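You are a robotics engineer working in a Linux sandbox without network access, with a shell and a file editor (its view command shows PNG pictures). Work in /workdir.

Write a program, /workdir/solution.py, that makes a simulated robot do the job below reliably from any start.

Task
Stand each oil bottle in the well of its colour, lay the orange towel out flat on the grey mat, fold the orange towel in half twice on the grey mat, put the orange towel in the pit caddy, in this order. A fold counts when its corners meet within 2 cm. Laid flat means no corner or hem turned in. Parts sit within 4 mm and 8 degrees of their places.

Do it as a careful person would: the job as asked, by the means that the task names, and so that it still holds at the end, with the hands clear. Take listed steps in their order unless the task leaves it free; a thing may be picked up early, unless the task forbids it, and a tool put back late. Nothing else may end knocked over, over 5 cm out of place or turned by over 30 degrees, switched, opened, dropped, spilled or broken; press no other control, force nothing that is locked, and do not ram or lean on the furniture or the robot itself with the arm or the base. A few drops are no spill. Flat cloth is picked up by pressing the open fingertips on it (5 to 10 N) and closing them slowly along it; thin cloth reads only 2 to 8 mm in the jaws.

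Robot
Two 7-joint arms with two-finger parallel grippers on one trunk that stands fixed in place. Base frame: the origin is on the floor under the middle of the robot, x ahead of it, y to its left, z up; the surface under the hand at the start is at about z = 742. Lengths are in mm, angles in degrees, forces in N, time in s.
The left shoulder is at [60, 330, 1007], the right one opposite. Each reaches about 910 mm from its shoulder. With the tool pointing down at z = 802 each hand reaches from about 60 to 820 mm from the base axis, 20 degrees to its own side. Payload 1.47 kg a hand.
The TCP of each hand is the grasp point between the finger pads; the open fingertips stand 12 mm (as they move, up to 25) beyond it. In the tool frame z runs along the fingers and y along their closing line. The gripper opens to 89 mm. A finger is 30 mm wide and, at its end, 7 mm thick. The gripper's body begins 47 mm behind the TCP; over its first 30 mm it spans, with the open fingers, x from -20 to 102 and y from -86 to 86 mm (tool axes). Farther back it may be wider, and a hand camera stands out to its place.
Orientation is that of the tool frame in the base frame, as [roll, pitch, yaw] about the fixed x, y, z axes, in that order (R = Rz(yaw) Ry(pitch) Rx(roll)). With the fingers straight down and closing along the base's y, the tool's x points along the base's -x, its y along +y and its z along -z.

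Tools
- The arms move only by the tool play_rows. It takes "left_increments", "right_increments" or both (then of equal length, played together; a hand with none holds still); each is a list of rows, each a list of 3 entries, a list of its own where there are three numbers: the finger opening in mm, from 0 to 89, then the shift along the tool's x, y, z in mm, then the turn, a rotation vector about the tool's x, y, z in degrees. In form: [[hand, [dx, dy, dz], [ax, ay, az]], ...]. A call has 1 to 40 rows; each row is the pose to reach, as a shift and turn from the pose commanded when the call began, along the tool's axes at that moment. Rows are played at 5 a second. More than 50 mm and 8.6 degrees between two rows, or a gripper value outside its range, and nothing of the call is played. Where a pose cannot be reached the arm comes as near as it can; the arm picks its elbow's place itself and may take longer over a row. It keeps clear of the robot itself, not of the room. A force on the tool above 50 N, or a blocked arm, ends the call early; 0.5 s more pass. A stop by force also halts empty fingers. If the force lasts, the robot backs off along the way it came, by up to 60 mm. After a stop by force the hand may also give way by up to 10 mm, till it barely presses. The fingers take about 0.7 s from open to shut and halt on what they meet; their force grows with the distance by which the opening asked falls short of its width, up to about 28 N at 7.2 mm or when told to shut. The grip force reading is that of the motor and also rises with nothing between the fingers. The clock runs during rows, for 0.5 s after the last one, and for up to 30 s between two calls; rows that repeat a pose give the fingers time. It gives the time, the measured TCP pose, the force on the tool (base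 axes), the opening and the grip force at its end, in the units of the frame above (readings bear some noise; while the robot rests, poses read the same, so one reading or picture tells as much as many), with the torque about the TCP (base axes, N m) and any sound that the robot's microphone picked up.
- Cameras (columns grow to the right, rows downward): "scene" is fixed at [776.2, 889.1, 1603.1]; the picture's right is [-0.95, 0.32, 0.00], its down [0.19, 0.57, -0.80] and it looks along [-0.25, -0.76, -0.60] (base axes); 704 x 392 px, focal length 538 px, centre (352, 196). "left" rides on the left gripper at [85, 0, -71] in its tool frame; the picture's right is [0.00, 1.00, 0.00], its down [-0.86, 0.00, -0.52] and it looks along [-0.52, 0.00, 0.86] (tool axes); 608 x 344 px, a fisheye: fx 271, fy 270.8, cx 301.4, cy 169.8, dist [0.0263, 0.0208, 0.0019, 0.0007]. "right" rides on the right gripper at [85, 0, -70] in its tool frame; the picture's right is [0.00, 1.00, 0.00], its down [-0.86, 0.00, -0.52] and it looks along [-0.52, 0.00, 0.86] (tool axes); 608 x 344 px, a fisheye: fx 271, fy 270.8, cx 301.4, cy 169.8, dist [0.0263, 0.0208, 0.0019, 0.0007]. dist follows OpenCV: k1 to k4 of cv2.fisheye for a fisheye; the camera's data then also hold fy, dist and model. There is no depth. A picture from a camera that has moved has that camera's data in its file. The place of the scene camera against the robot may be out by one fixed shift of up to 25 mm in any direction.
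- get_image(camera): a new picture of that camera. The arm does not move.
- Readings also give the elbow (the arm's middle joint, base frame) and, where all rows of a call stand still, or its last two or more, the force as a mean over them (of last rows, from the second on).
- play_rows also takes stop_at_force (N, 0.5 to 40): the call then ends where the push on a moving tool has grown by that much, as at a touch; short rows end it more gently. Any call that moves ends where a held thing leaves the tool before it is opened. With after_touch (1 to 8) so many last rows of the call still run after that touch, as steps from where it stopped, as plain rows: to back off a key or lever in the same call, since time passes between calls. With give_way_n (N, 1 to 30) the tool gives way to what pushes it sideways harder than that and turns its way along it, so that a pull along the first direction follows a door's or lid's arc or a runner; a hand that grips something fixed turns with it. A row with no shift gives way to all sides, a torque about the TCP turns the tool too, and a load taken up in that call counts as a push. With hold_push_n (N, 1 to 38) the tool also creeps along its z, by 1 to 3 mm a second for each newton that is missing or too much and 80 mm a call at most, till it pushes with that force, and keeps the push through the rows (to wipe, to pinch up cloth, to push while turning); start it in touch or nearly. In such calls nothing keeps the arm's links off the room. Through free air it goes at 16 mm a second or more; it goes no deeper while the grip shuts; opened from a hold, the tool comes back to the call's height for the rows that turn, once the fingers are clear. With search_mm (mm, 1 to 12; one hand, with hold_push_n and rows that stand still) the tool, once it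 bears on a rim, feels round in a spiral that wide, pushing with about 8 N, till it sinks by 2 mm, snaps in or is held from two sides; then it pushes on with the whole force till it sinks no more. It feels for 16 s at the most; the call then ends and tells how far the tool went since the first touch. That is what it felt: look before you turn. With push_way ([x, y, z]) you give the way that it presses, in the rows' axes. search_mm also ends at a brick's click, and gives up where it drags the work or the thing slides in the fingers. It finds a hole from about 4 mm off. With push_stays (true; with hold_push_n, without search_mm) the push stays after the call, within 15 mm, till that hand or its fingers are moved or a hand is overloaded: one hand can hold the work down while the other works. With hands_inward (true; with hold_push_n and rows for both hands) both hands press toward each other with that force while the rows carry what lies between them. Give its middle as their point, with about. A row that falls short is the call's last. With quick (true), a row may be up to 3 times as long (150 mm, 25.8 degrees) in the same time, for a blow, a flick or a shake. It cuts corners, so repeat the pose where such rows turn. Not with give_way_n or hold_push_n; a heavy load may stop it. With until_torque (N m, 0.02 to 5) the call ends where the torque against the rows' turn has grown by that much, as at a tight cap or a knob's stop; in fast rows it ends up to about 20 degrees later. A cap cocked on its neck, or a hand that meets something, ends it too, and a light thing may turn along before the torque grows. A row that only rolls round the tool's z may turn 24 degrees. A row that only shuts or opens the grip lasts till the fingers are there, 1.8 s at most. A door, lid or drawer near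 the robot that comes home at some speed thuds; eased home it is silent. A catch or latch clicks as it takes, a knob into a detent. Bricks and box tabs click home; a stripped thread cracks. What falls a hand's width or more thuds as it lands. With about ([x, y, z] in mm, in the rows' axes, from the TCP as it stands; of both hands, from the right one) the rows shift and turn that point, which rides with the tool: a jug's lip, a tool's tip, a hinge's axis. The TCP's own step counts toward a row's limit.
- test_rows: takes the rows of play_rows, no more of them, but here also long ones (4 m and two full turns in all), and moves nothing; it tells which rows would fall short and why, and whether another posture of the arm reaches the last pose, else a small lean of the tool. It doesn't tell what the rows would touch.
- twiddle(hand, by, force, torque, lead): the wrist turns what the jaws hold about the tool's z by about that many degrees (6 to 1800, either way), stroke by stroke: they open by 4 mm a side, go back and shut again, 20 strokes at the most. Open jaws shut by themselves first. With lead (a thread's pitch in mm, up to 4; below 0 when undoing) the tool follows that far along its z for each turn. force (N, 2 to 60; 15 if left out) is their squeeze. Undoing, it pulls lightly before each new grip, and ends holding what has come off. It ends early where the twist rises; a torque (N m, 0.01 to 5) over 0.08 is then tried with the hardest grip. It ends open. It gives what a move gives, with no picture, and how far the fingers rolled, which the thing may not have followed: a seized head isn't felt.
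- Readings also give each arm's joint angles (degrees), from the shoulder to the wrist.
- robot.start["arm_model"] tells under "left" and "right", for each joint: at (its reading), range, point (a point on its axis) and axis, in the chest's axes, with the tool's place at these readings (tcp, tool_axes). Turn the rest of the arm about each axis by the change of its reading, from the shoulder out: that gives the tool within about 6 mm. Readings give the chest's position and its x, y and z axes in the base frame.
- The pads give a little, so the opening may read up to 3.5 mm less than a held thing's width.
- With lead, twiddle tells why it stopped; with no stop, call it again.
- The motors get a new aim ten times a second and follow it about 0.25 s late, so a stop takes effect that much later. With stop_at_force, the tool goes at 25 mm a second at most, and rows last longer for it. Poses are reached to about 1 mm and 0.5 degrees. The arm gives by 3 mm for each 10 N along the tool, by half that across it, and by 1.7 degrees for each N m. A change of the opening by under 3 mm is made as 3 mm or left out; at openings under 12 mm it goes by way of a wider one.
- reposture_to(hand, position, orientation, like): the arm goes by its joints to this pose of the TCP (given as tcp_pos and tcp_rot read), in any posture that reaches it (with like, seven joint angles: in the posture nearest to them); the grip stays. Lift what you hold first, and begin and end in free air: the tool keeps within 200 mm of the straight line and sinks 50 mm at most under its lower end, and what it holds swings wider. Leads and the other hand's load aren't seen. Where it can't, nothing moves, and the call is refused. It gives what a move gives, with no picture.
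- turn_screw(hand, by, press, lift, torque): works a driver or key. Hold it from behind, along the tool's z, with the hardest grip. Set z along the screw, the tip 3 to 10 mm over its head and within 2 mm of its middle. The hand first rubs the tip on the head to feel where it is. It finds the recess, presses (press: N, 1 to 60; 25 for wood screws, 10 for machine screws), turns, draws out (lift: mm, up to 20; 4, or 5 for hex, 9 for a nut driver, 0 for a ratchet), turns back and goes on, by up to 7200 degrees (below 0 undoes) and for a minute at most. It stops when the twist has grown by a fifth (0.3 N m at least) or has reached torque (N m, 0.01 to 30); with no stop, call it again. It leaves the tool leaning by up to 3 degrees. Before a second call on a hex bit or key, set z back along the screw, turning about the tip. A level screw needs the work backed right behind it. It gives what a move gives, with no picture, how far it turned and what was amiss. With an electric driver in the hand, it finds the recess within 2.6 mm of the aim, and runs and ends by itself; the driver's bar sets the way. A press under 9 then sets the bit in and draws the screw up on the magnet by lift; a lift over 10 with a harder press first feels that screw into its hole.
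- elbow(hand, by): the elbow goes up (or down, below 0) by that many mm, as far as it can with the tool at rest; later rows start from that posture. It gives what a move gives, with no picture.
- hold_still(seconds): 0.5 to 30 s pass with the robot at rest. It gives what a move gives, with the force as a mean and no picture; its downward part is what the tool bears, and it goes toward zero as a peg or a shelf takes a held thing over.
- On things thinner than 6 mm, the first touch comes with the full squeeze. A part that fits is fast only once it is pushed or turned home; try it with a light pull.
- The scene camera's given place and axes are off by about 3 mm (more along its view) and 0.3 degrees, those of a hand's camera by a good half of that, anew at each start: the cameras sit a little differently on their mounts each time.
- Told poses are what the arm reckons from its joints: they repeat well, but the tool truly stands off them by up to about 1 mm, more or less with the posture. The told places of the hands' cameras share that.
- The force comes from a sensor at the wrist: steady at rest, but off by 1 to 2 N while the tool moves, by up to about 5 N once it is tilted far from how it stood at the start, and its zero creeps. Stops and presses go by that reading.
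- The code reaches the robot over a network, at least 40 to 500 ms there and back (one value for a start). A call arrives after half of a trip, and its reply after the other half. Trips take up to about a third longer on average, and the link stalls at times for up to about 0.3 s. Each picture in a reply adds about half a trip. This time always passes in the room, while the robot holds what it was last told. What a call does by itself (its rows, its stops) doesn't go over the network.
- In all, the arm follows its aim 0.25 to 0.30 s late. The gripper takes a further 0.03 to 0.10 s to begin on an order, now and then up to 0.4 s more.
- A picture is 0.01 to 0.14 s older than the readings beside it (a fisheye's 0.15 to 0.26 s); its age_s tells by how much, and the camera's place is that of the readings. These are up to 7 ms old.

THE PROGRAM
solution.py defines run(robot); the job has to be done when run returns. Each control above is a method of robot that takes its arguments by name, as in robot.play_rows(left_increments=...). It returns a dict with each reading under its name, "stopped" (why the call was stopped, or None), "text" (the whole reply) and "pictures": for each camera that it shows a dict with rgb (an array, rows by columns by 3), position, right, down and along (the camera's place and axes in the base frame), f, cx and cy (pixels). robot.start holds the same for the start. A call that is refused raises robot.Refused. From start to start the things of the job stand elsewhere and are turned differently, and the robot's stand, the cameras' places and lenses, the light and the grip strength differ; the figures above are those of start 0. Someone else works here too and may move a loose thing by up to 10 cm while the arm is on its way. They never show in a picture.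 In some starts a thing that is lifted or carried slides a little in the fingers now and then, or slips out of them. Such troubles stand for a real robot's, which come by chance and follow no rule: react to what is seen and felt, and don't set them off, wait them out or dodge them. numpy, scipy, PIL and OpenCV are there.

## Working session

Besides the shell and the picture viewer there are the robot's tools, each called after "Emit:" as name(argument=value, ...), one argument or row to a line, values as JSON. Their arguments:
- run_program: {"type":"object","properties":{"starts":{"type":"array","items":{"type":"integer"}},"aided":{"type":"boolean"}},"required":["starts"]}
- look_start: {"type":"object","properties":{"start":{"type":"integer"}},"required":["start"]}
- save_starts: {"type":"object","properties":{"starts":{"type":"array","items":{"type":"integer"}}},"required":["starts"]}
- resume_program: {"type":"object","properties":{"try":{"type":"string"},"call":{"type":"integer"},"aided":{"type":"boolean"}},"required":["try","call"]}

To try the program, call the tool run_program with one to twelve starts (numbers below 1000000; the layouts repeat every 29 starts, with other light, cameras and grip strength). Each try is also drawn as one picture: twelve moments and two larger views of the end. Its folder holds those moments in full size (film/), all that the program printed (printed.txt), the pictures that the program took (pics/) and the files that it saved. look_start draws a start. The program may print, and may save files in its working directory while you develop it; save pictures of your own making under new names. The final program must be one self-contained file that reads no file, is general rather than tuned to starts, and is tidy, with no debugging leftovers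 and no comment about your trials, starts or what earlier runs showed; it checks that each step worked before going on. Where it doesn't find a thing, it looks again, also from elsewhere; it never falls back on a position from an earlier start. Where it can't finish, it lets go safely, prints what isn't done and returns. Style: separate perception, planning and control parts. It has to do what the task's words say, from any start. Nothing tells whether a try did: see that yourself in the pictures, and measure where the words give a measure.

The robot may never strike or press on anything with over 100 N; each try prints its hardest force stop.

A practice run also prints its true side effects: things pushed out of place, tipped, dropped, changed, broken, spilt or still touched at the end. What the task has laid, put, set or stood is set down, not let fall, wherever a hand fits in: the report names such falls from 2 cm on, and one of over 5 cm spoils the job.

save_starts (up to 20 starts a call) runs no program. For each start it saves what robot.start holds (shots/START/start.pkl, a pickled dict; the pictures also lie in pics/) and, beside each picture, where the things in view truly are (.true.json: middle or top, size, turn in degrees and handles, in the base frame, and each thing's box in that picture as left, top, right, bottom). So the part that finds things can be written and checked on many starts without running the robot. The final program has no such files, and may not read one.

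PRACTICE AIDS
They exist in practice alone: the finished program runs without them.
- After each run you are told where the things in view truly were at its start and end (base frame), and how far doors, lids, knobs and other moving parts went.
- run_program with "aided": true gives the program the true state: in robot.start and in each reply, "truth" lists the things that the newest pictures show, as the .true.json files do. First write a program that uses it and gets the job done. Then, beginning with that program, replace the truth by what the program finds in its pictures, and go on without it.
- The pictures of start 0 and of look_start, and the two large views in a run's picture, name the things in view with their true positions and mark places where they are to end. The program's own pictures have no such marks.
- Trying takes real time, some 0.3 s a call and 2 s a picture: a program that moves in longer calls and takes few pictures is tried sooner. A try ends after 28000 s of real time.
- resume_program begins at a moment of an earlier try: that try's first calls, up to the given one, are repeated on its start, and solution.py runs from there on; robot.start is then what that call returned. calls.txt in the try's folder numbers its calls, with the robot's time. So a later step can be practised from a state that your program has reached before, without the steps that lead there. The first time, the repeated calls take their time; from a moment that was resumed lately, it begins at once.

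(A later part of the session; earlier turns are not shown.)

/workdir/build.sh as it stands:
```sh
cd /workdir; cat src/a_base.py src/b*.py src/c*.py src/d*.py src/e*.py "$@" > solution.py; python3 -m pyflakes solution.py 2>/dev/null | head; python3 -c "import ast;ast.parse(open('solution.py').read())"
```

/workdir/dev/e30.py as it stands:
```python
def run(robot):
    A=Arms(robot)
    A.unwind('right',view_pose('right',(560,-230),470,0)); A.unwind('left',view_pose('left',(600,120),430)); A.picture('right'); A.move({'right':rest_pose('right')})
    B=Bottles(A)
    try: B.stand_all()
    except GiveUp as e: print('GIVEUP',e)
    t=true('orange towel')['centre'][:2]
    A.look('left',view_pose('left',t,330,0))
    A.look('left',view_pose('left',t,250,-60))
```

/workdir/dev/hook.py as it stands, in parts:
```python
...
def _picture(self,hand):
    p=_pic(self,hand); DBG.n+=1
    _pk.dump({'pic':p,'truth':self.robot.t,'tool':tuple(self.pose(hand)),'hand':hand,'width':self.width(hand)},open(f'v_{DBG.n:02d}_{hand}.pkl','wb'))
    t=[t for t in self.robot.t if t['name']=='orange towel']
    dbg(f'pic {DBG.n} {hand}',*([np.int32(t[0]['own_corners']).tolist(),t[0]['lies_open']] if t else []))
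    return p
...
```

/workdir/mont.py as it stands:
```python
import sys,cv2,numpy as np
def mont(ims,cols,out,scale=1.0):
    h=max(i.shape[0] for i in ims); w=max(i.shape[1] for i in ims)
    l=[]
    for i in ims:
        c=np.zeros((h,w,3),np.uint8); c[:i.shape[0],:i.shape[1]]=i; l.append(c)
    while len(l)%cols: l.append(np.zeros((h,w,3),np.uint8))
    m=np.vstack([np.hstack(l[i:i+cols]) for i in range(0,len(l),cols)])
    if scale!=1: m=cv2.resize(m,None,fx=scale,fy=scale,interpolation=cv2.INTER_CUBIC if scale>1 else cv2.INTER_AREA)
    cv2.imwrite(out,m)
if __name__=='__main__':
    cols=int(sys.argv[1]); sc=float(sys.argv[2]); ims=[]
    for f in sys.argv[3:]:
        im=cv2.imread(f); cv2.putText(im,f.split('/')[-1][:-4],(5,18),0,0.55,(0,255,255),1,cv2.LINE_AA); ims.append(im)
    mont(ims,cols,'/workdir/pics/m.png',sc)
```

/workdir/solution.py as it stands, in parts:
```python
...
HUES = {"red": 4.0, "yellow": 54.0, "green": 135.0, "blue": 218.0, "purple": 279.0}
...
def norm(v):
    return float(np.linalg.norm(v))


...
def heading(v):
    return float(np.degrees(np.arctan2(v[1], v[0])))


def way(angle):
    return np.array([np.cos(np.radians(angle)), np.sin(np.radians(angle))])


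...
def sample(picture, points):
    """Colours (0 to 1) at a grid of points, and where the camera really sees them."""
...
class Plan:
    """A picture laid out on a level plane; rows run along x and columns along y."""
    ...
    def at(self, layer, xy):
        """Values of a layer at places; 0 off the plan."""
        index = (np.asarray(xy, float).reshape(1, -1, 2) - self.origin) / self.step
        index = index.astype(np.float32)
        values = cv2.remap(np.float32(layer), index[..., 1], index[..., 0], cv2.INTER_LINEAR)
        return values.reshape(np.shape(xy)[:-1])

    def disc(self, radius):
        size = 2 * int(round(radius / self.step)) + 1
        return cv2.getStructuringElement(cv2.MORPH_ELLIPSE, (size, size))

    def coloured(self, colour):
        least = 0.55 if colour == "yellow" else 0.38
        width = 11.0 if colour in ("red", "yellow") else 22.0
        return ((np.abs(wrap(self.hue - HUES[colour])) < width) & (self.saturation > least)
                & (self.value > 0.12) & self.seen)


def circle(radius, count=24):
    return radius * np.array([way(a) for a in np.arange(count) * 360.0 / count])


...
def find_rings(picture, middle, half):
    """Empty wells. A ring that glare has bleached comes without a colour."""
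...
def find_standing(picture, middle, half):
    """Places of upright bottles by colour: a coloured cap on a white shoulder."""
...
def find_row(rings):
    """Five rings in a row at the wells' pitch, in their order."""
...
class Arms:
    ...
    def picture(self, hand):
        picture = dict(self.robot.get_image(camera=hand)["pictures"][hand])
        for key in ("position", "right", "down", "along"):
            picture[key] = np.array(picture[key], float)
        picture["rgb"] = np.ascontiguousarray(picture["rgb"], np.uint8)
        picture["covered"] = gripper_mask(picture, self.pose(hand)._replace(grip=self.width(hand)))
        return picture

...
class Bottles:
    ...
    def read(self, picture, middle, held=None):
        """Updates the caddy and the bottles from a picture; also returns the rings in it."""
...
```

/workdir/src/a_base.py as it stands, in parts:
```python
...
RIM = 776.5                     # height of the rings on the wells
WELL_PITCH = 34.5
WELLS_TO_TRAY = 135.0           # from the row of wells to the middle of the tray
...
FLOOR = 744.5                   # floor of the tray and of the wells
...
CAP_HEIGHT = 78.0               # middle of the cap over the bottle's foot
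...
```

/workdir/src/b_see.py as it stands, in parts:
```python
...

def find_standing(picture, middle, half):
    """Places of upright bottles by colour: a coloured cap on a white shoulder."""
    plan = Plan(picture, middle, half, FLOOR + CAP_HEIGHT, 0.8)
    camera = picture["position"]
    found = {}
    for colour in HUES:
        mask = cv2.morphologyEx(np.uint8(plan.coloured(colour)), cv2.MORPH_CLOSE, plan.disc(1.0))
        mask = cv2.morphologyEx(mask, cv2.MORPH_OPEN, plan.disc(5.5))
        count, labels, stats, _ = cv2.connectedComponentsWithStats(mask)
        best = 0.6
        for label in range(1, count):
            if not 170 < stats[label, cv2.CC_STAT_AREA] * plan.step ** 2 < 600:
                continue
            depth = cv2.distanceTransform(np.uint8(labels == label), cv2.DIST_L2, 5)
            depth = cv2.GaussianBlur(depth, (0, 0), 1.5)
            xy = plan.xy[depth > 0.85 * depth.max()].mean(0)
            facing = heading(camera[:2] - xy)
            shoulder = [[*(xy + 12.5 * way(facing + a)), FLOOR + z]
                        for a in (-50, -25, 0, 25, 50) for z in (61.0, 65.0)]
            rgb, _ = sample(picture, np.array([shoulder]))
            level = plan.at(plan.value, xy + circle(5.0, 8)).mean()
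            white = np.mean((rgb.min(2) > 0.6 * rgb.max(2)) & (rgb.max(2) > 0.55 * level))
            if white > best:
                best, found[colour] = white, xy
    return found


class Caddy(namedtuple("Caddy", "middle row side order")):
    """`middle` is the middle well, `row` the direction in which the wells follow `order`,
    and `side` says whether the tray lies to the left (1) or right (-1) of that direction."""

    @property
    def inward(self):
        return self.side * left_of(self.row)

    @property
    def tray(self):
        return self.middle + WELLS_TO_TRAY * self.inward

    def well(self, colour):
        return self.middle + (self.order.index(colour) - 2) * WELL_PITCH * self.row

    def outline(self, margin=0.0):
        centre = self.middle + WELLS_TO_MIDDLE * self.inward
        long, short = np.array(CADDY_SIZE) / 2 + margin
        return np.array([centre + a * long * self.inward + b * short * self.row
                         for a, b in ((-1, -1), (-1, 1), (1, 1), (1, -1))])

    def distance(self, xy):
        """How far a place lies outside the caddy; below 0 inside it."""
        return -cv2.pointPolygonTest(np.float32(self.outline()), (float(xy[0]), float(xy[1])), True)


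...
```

View /workdir/pics/m.png

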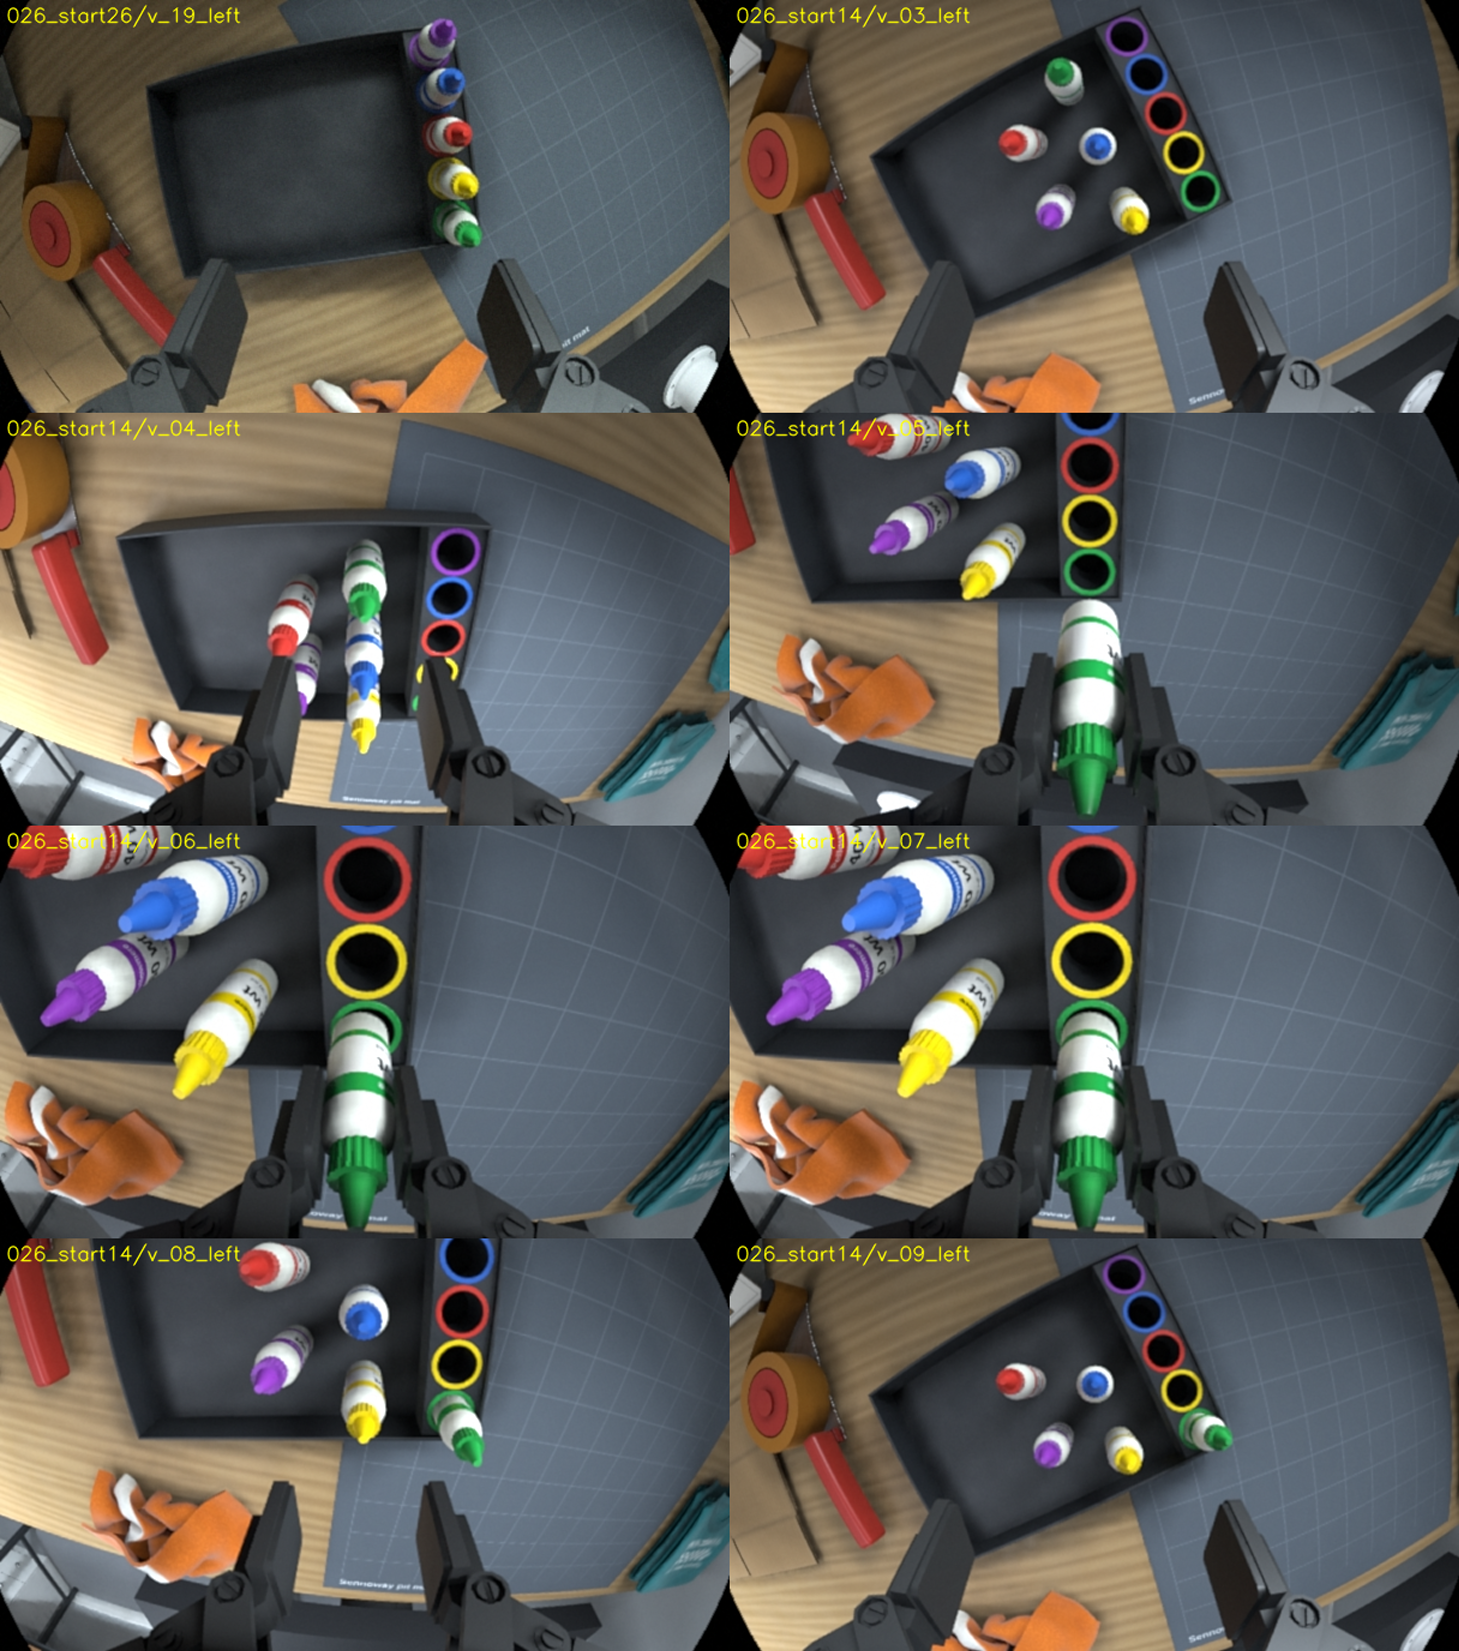

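```bash
cd /workdir; sed -n 33,43p runs/026_start14/log.txt | cut -c1-230; cat > dev/chk_b.py <<'E'
import sys,glob,pickle,os; sys.path.insert(0,'/workdir'); os.chdir('/tmp')
from solution import *
import solution
pit=[]; n=0
for f in sorted(glob.glob('/workdir/runs/'+sys.argv[1]+'*/v_*left.pkl')):
    d=pickle.load(open(f,'rb')); p=d['pic']
    if d['width']<80 or not d['truth']: continue
    T={t['name'].split()[0]:t for t in d['truth'] if 'oil' in t['name']}
    if len(T)<5: continue
    mid=np.mean([t['centre'][:2] for t in T.values()],0)
    if norm(p['position'][:2]-mid)>160 or p['position'][2]>1100: continue
    B=find_standing(p,mid,200); n+=1
    e={c:(round(norm(B[c]-t['centre'][:2]),1) if c in B else None) for c,t in T.items()}
    if any(v is None or v>5 for v in e.values()): print(f[14:],e)
    row=find_row(find_rings(p,mid,200))
    if row: pit.append(round(norm(row[0].xy-row[4].xy)/4,2))
print(n,pit)
E
python3 dev/chk_b.py 026
```

```text
yellow BottleGrasp(hand='left', pitch=0, pick_yaw=9.111324336832627, place_yaw=9.111324336832627)
   . 53.2 play l4 [597.8, 130.7, 913.7] F[0.1, 0.1, 0.3] w45.6/0.1 q[24, 22, -4, 96, 2, 61, 28]   
pic 8 left [[399, 315, 743], [466, 399, 754], [402, 430, 783], [462, 247, 743]] 0.26
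   . 55.4 play l3 [596.5, 132.3, 858.4] F[0.2, -0.1, 0.1] w45.6/0.0 q[23, 26, -3, 101, 2, 54, 28]   
   . 58.4 play l10 [597.3, 131.3, 810.4] F[0.0, 0.2, 0.1] w45.6/0.2 q[23, 30, -3, 102, 2, 47, 28] {'stop_at_force': 5.0}  
   . 60.4 play l3 [597.5, 131.2, 810.8] F[-0.2, 0.3, 2.5] w26.0/20.8 q[23, 30, -3, 102, 2, 47, 28]   
   . 62.2 play l5 [597.5, 131.9, 904.4] F[0.4, 0.0, 0.3] w0.0/16.8 q[23, 23, -3, 98, 2, 60, 28]  stopped in row 5 (left hand): the held thing left the tool; the commanded pose is now the measured one 
   . 63.9 play l2 [597.4, 132.0, 904.4] F[0.0, 0.1, 0.2] w42.0/0.1 q[23, 23, -3, 97, 2, 60, 28]   
   . 65.2 play l1 [596.9, 132.4, 913.3] F[-0.2, 0.1, 0.1] w42.0/0.2 q[23, 22, -3, 97, 2, 61, 28]   
   . 67.6 play l7 [603.2, 157.8, 945.3] F[0.1, 0.3, 0.2] w88.8/0.0 q[19, 7, -1, 119, 0, 32, 0]   
pic 9 left [[399, 315, 743], [466, 399, 754], [402, 430, 783], [462, 247, 743]] 0.26
026_start14/v_03_left.pkl {'green': 5.1, 'yellow': 4.6, 'red': 179.3, 'blue': 4.7, 'purple': 5.6}
026_start14/v_09_left.pkl {'green': 2.8, 'yellow': 4.1, 'red': 5.8, 'blue': 4.6, 'purple': 5.6}
25 [35.39, 35.5, 35.42, 35.45, 36.16, 35.06, 36.21, 35.56, 35.32, 35.65, 36.12, 35.84]
```

```bash
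cd /workdir; sed -i 's/^WELL_PITCH = 34.5/WELL_PITCH = 35.5/' src/a_base.py; sh build.sh dev/e30.py dev/hook.py; cat > /tmp/t.py <<'E'
import sys,glob,pickle,os; sys.path.insert(0,'/workdir'); os.chdir('/tmp')
from solution import *
from mont import mont
ims=[]
for f,c,mid in (('026_start26/v_19_left','yellow',(640,-10)),('026_start14/v_03_left','red',(650,160))):
    d=pickle.load(open('/workdir/runs/'+f+'.pkl','rb')); p=d['pic']
    print(find_standing(p,mid,200))
    plan=Plan(p,mid,200,FLOOR+CAP_HEIGHT,0.8)
    im=(plan.rgb[...,::-1]*255).astype(np.uint8); ims.append(im[::-1,::-1].copy()); m=plan.coloured(c); im2=im.copy(); im2[m]=(255,0,255); ims.append(im2[::-1,::-1].copy())
mont(ims,4,'/workdir/pics/m.png',1)
E
python3 /tmp/t.py
```

```text
{'red': array([631.45142857, -78.16      ]), 'yellow': array([597.17894737, -65.53684211]), 'green': array([563.80952381, -52.13333333]), 'blue': array([665.55428571, -92.85714286]), 'purple': array([ 698.72820513, -105.38461538])}
{'red': array([674.95, 195.9 ]), 'yellow': array([596.96216216, 131.30810811]), 'green': array([711.94285714, 149.71428571]), 'blue': array([654.52307692, 140.52307692]), 'purple': array([618.24      , 186.58666667])}
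```

View /workdir/pics/m.png

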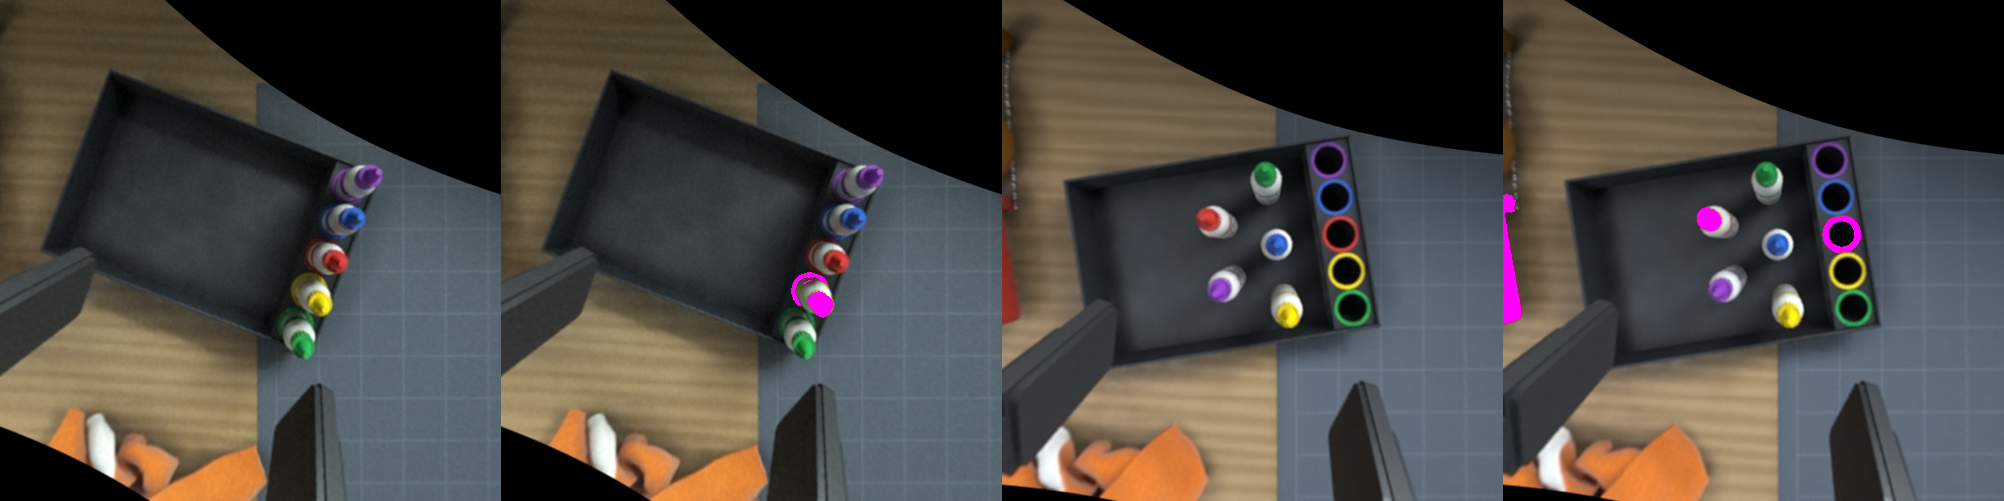

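```bash
cd /workdir; cat > /tmp/t.py <<'E'
import sys,glob,pickle,os; sys.path.insert(0,'/workdir'); os.chdir('/tmp')
from solution import *
rng=np.random.default_rng(0)
good=[];bad=[];miss=[]
for f in sorted(glob.glob('/workdir/runs/02[3-6]*/v_*left.pkl')):
    d=pickle.load(open(f,'rb')); picture=d['pic']
    if d.get('width',0)<40 or not d['truth'] or 'covered' not in picture: continue
    T={t['name'].split()[0]:np.array(t['centre'][:2]) for t in d['truth'] if 'oil' in t['name'] and t['tilt']<5}
    if not T: continue
    middle=picture['position'][:2]+rng.normal(0,20,2)
    plan = Plan(picture, middle, 300, FLOOR + CAP_HEIGHT, 0.8)
    camera = picture["position"]
    for colour in HUES:
        mask = cv2.morphologyEx(np.uint8(plan.coloured(colour)), cv2.MORPH_CLOSE, plan.disc(1.0))
        mask = cv2.morphologyEx(mask, cv2.MORPH_OPEN, plan.disc(5.5))
        count, labels, stats, _ = cv2.connectedComponentsWithStats(mask); hit=False
        for label in range(1, count):
            area=stats[label, cv2.CC_STAT_AREA] * plan.step ** 2
            if not 120 < area < 900: continue
            depth = cv2.distanceTransform(np.uint8(labels == label), cv2.DIST_L2, 5); dm=depth.max()*0.8
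            depth = cv2.GaussianBlur(depth, (0, 0), 1.5)
            xy = plan.xy[depth > 0.85 * depth.max()].mean(0)
            facing = heading(camera[:2] - xy)
            shoulder = [[*(xy + 12.0 * way(facing + a)), FLOOR + z] for a in (-40, -20, 0, 20, 40) for z in (58.0, 63.0)]
            rgb, _ = sample(picture, np.array([shoulder]))
            level = plan.at(plan.value, xy + circle(5.0, 8)).mean()
            sat=np.median(1-rgb.min(2)/(rgb.max(2)+1e-3)); val=np.median(rgb.max(2))/level
            r=(round(area),round(float(dm),1),round(float(sat),2),round(float(val),2),round(norm(xy-camera[:2])/(camera[2]-822),2),colour,f[15:-9])
            if colour in T and norm(T[colour]-xy)<10: good.append(r); hit=True
            else: bad.append(r)
        if not hit and colour in T and norm(T[colour]-camera[:2])/(camera[2]-822)<0.6 and plan.at(plan.seen,T[colour]+circle(12)).min()>0.9: miss.append((colour,f[15:-9]))
g=np.array([r[:5] for r in good if r[4]<0.8]); print(len(g),np.percentile(g,[0,1,5,50,95,99,100],axis=0).round(2))
print('worst good',*sorted([r for r in good if r[4]<0.8],key=lambda r:-r[2])[:8],sep='\n')
print(len(bad),*[r for r in bad if r[2]<0.5 and r[3]>0.5 and r[4]<1.2][:40],sep='\n'); print(miss)
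E
python3 /tmp/t.py
```

```text
465 [[1.2700e+02 5.8000e+00 0.0000e+00 4.8000e-01 1.0000e-02]
 [1.4356e+02 5.9000e+00 2.0000e-02 6.2000e-01 1.0000e-02]
 [1.9580e+02 7.4000e+00 3.0000e-02 7.5000e-01 1.1000e-01]
 [2.8700e+02 8.6000e+00 6.0000e-02 1.1200e+00 3.8000e-01]
 [3.6200e+02 9.3000e+00 2.0000e-01 1.5200e+00 7.2000e-01]
 [3.8672e+02 9.6000e+00 6.2000e-01 1.5800e+00 7.5000e-01]
 [4.1900e+02 9.8000e+00 7.1000e-01 1.6000e+00 7.9000e-01]]
worst good
(137, 5.9, 0.71, 0.68, np.float64(0.72), 'blue', '26_start10/v_04')
(155, 6.4, 0.68, 0.76, np.float64(0.71), 'blue', '26_start4/v_04')
(163, 6.4, 0.64, 0.86, np.float64(0.72), 'red', '25_start0/v_04')
(170, 6.7, 0.62, 0.83, np.float64(0.72), 'red', '24_start0/v_03')
(132, 5.8, 0.62, 0.59, np.float64(0.73), 'green', '24_start7/v_09')
(163, 6.1, 0.62, 0.85, np.float64(0.71), 'green', '26_start10/v_11')
(145, 5.9, 0.6, 0.52, np.float64(0.73), 'blue', '24_start7/v_03')
(141, 5.9, 0.59, 0.74, np.float64(0.72), 'blue', '26_start1/v_04')
20
(588, 9.6, 0.32, 0.64, np.float64(0.53), 'red', '26_start2/v_02')
(216, 7.0, 0.34, 1.07, np.float64(1.02), 'red', '26_start8/v_18')
[('green', '26_start8/v_02')]
```

```bash
cd /workdir; python3 - <<'E'
s=open('src/b_see.py').read()
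a=s.index("def find_standing"); b=s.index("class Caddy")
s=s[:a]+'''def find_standing(picture, middle, half):
    """Places of upright bottles by colour: a coloured cap on a white shoulder."""
    plan = Plan(picture, middle, half, FLOOR + CAP_HEIGHT, 0.8)
    found = {}
    for colour in HUES:
        mask = cv2.morphologyEx(np.uint8(plan.coloured(colour)), cv2.MORPH_CLOSE, plan.disc(1.0))
        mask = cv2.morphologyEx(mask, cv2.MORPH_OPEN, plan.disc(5.5))
        count, labels, stats, _ = cv2.connectedComponentsWithStats(mask)
        palest = 0.33
        for label in range(1, count):
            if not 170 < stats[label, cv2.CC_STAT_AREA] * plan.step ** 2 < 480:
                continue
            depth = cv2.distanceTransform(np.uint8(labels == label), cv2.DIST_L2, 5)
            depth = cv2.GaussianBlur(depth, (0, 0), 1.5)
            xy = plan.xy[depth > 0.85 * depth.max()].mean(0)
            facing = heading(picture["position"][:2] - xy)
            shoulder = [[*(xy + 12.0 * way(facing + a)), FLOOR + z]
                        for a in (-40, -20, 0, 20, 40) for z in (58.0, 63.0)]
            rgb, _ = sample(picture, np.array([shoulder]))
            tint = np.median(1 - rgb.min(2) / (rgb.max(2) + 1e-3))
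            bright = np.median(rgb.max(2)) > 0.5 * plan.at(plan.value, xy + circle(5.0, 8)).mean()
            if tint < palest and bright and plan.at(plan.seen, xy + circle(11.0)).mean() > 0.8:
                palest, found[colour] = tint, xy
    return found


'''+s[b:]
open('src/b_see.py','w').write(s)
E
sh build.sh dev/e30.py dev/hook.py
cat > dev/heaps.py <<'E'
import sys,glob,pickle,os; sys.path.insert(0,'/workdir'); os.chdir('/tmp')
from solution import *
from mont import mont
ims=[]
for r in sorted(glob.glob('/workdir/runs/'+sys.argv[1]+'*'),key=lambda r:int(r.split('start')[1])):
    f=sorted(glob.glob(r+'/v_*'))[-2]
    d=pickle.load(open(f,'rb')); p=d['pic']; t=[t for t in d['truth'] if t['name']=='orange towel'][0]
    plan=Plan(p,t['centre'][:2],(150,170),760,0.7)
    im=np.clip(plan.rgb[...,::-1]*255*0.8/np.percentile(plan.value,95),0,255).astype(np.uint8)[::-1,::-1].copy()
    for i,c in enumerate(t['own_corners']):
        c=np.array(c); q=p['position']+(c-p['position'])*(760-p['position'][2])/(c[2]-p['position'][2])
        k=(q[:2]-plan.origin)/plan.step; px=(int(im.shape[1]-1-k[1]),int(im.shape[0]-1-k[0]))
        cv2.circle(im,px,3,(255,0,0),-1); cv2.putText(im,f'{i}:{c[2]-742:.0f}',px,0,0.5,(255,255,0),1,cv2.LINE_AA)
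    cv2.putText(im,r.split('_')[-1],(5,18),0,0.6,(0,255,255),1,cv2.LINE_AA); ims.append(im)
mont(ims,4,'/workdir/pics/m.png',1)
E
python3 dev/heaps.py 026
```

```text
(no output)
```

View /workdir/pics/m.png

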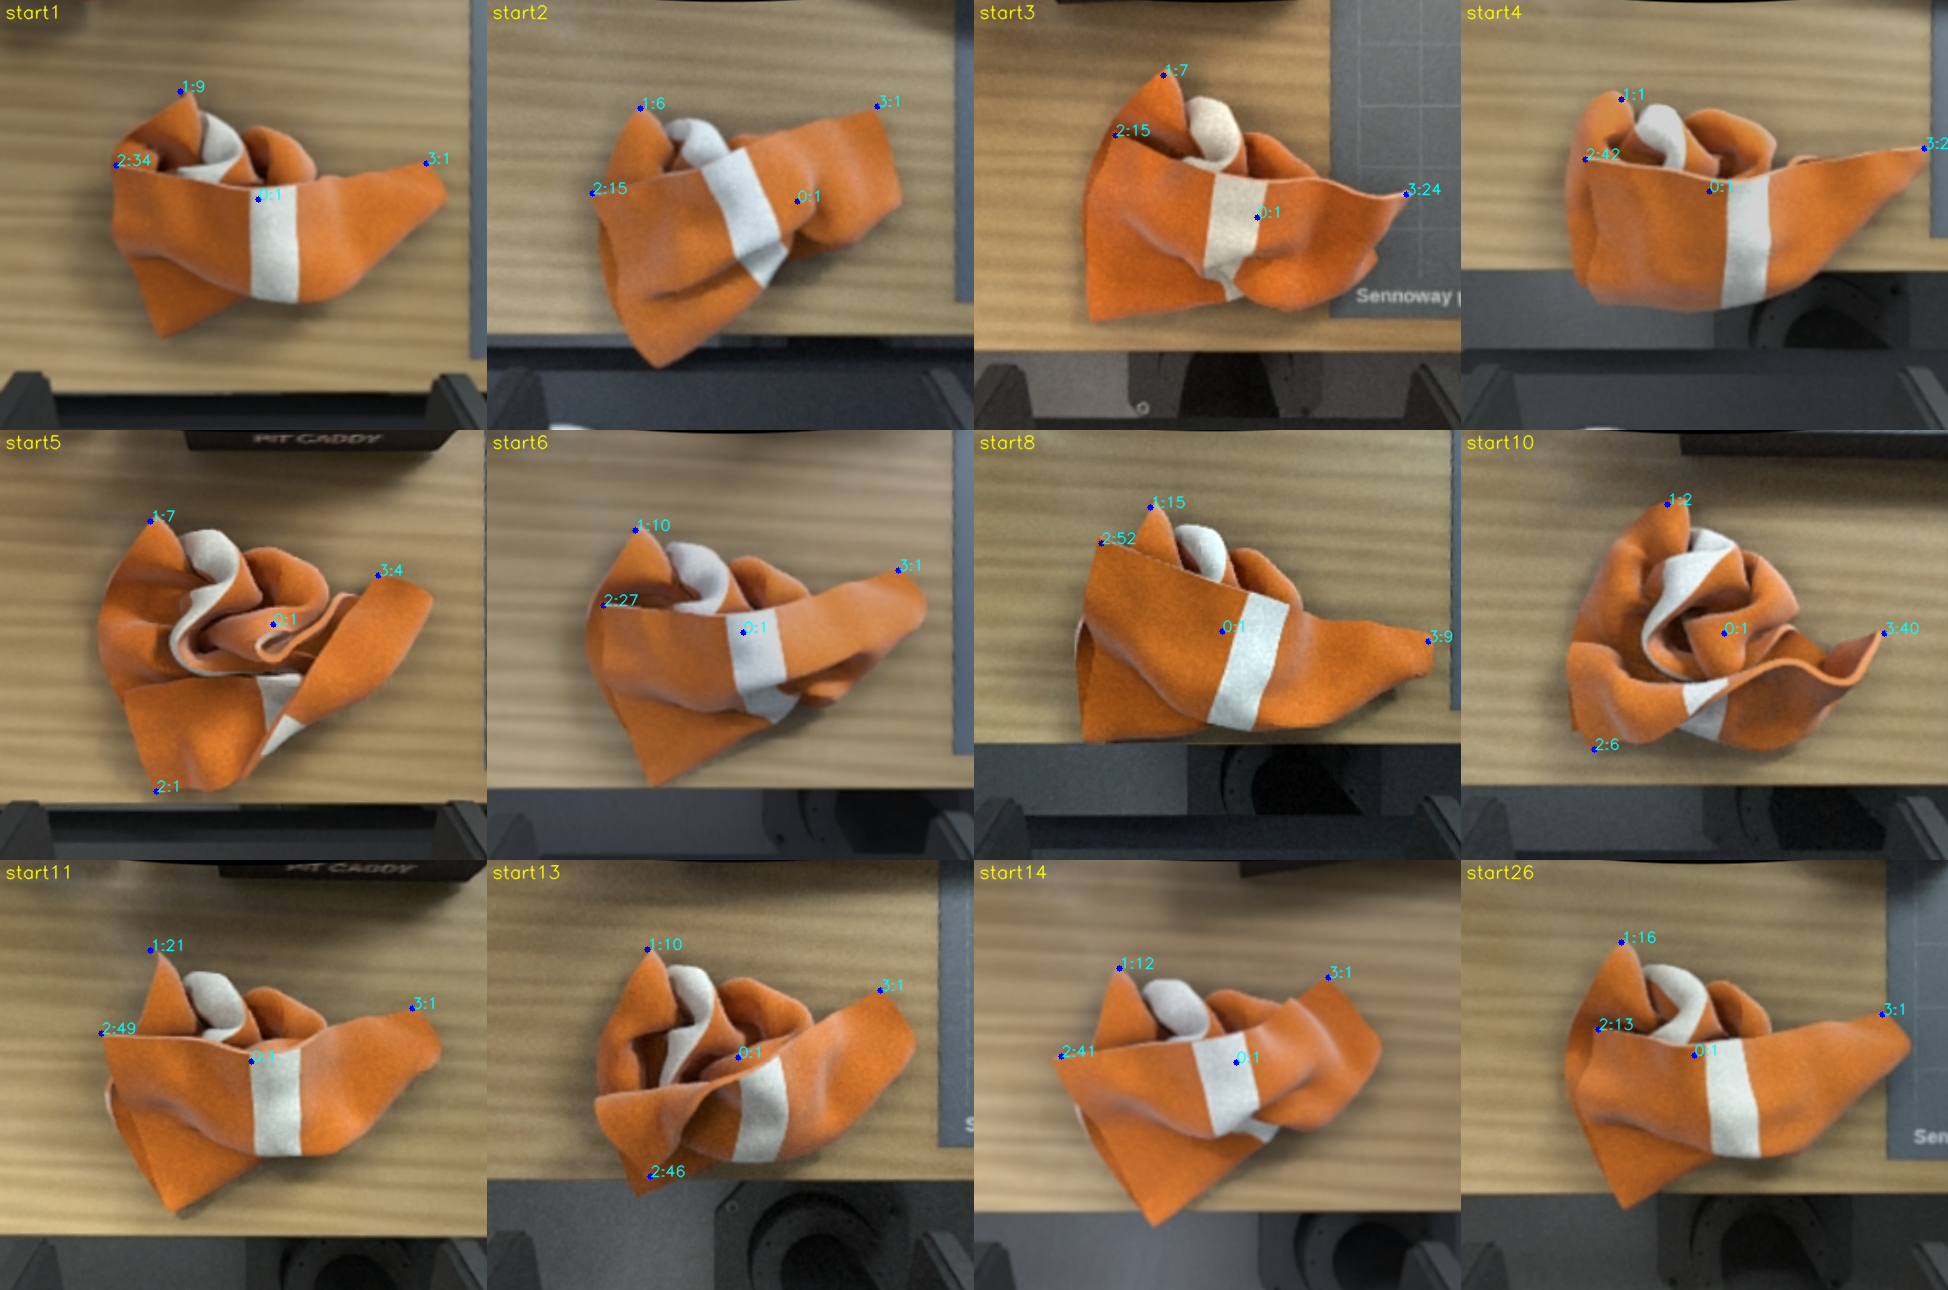

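```bash
cd /workdir; cat > /tmp/t.py <<'E'
import sys,glob,pickle,os; sys.path.insert(0,'/workdir'); os.chdir('/tmp')
from solution import *
from mont import mont
ims=[]
for r in sorted(glob.glob('/workdir/runs/026*'),key=lambda r:int(r.split('start')[1])):
    d=pickle.load(open(r+'/v_01_right.pkl','rb')); p=d['pic']
    plan=Plan(p,(560,-150),(420,600),742,2.5)
    im=(plan.rgb[...,::-1]*255*(0.4+0.6*plan.seen[...,None])).astype(np.uint8)[::-1,::-1].copy()
    cv2.putText(im,r.split('_')[-1],(5,18),0,0.6,(0,255,255),1,cv2.LINE_AA); ims.append(im)
mont(ims,4,'/workdir/pics/m.png',1)
E
python3 /tmp/t.py
```

```text
(no output)
```

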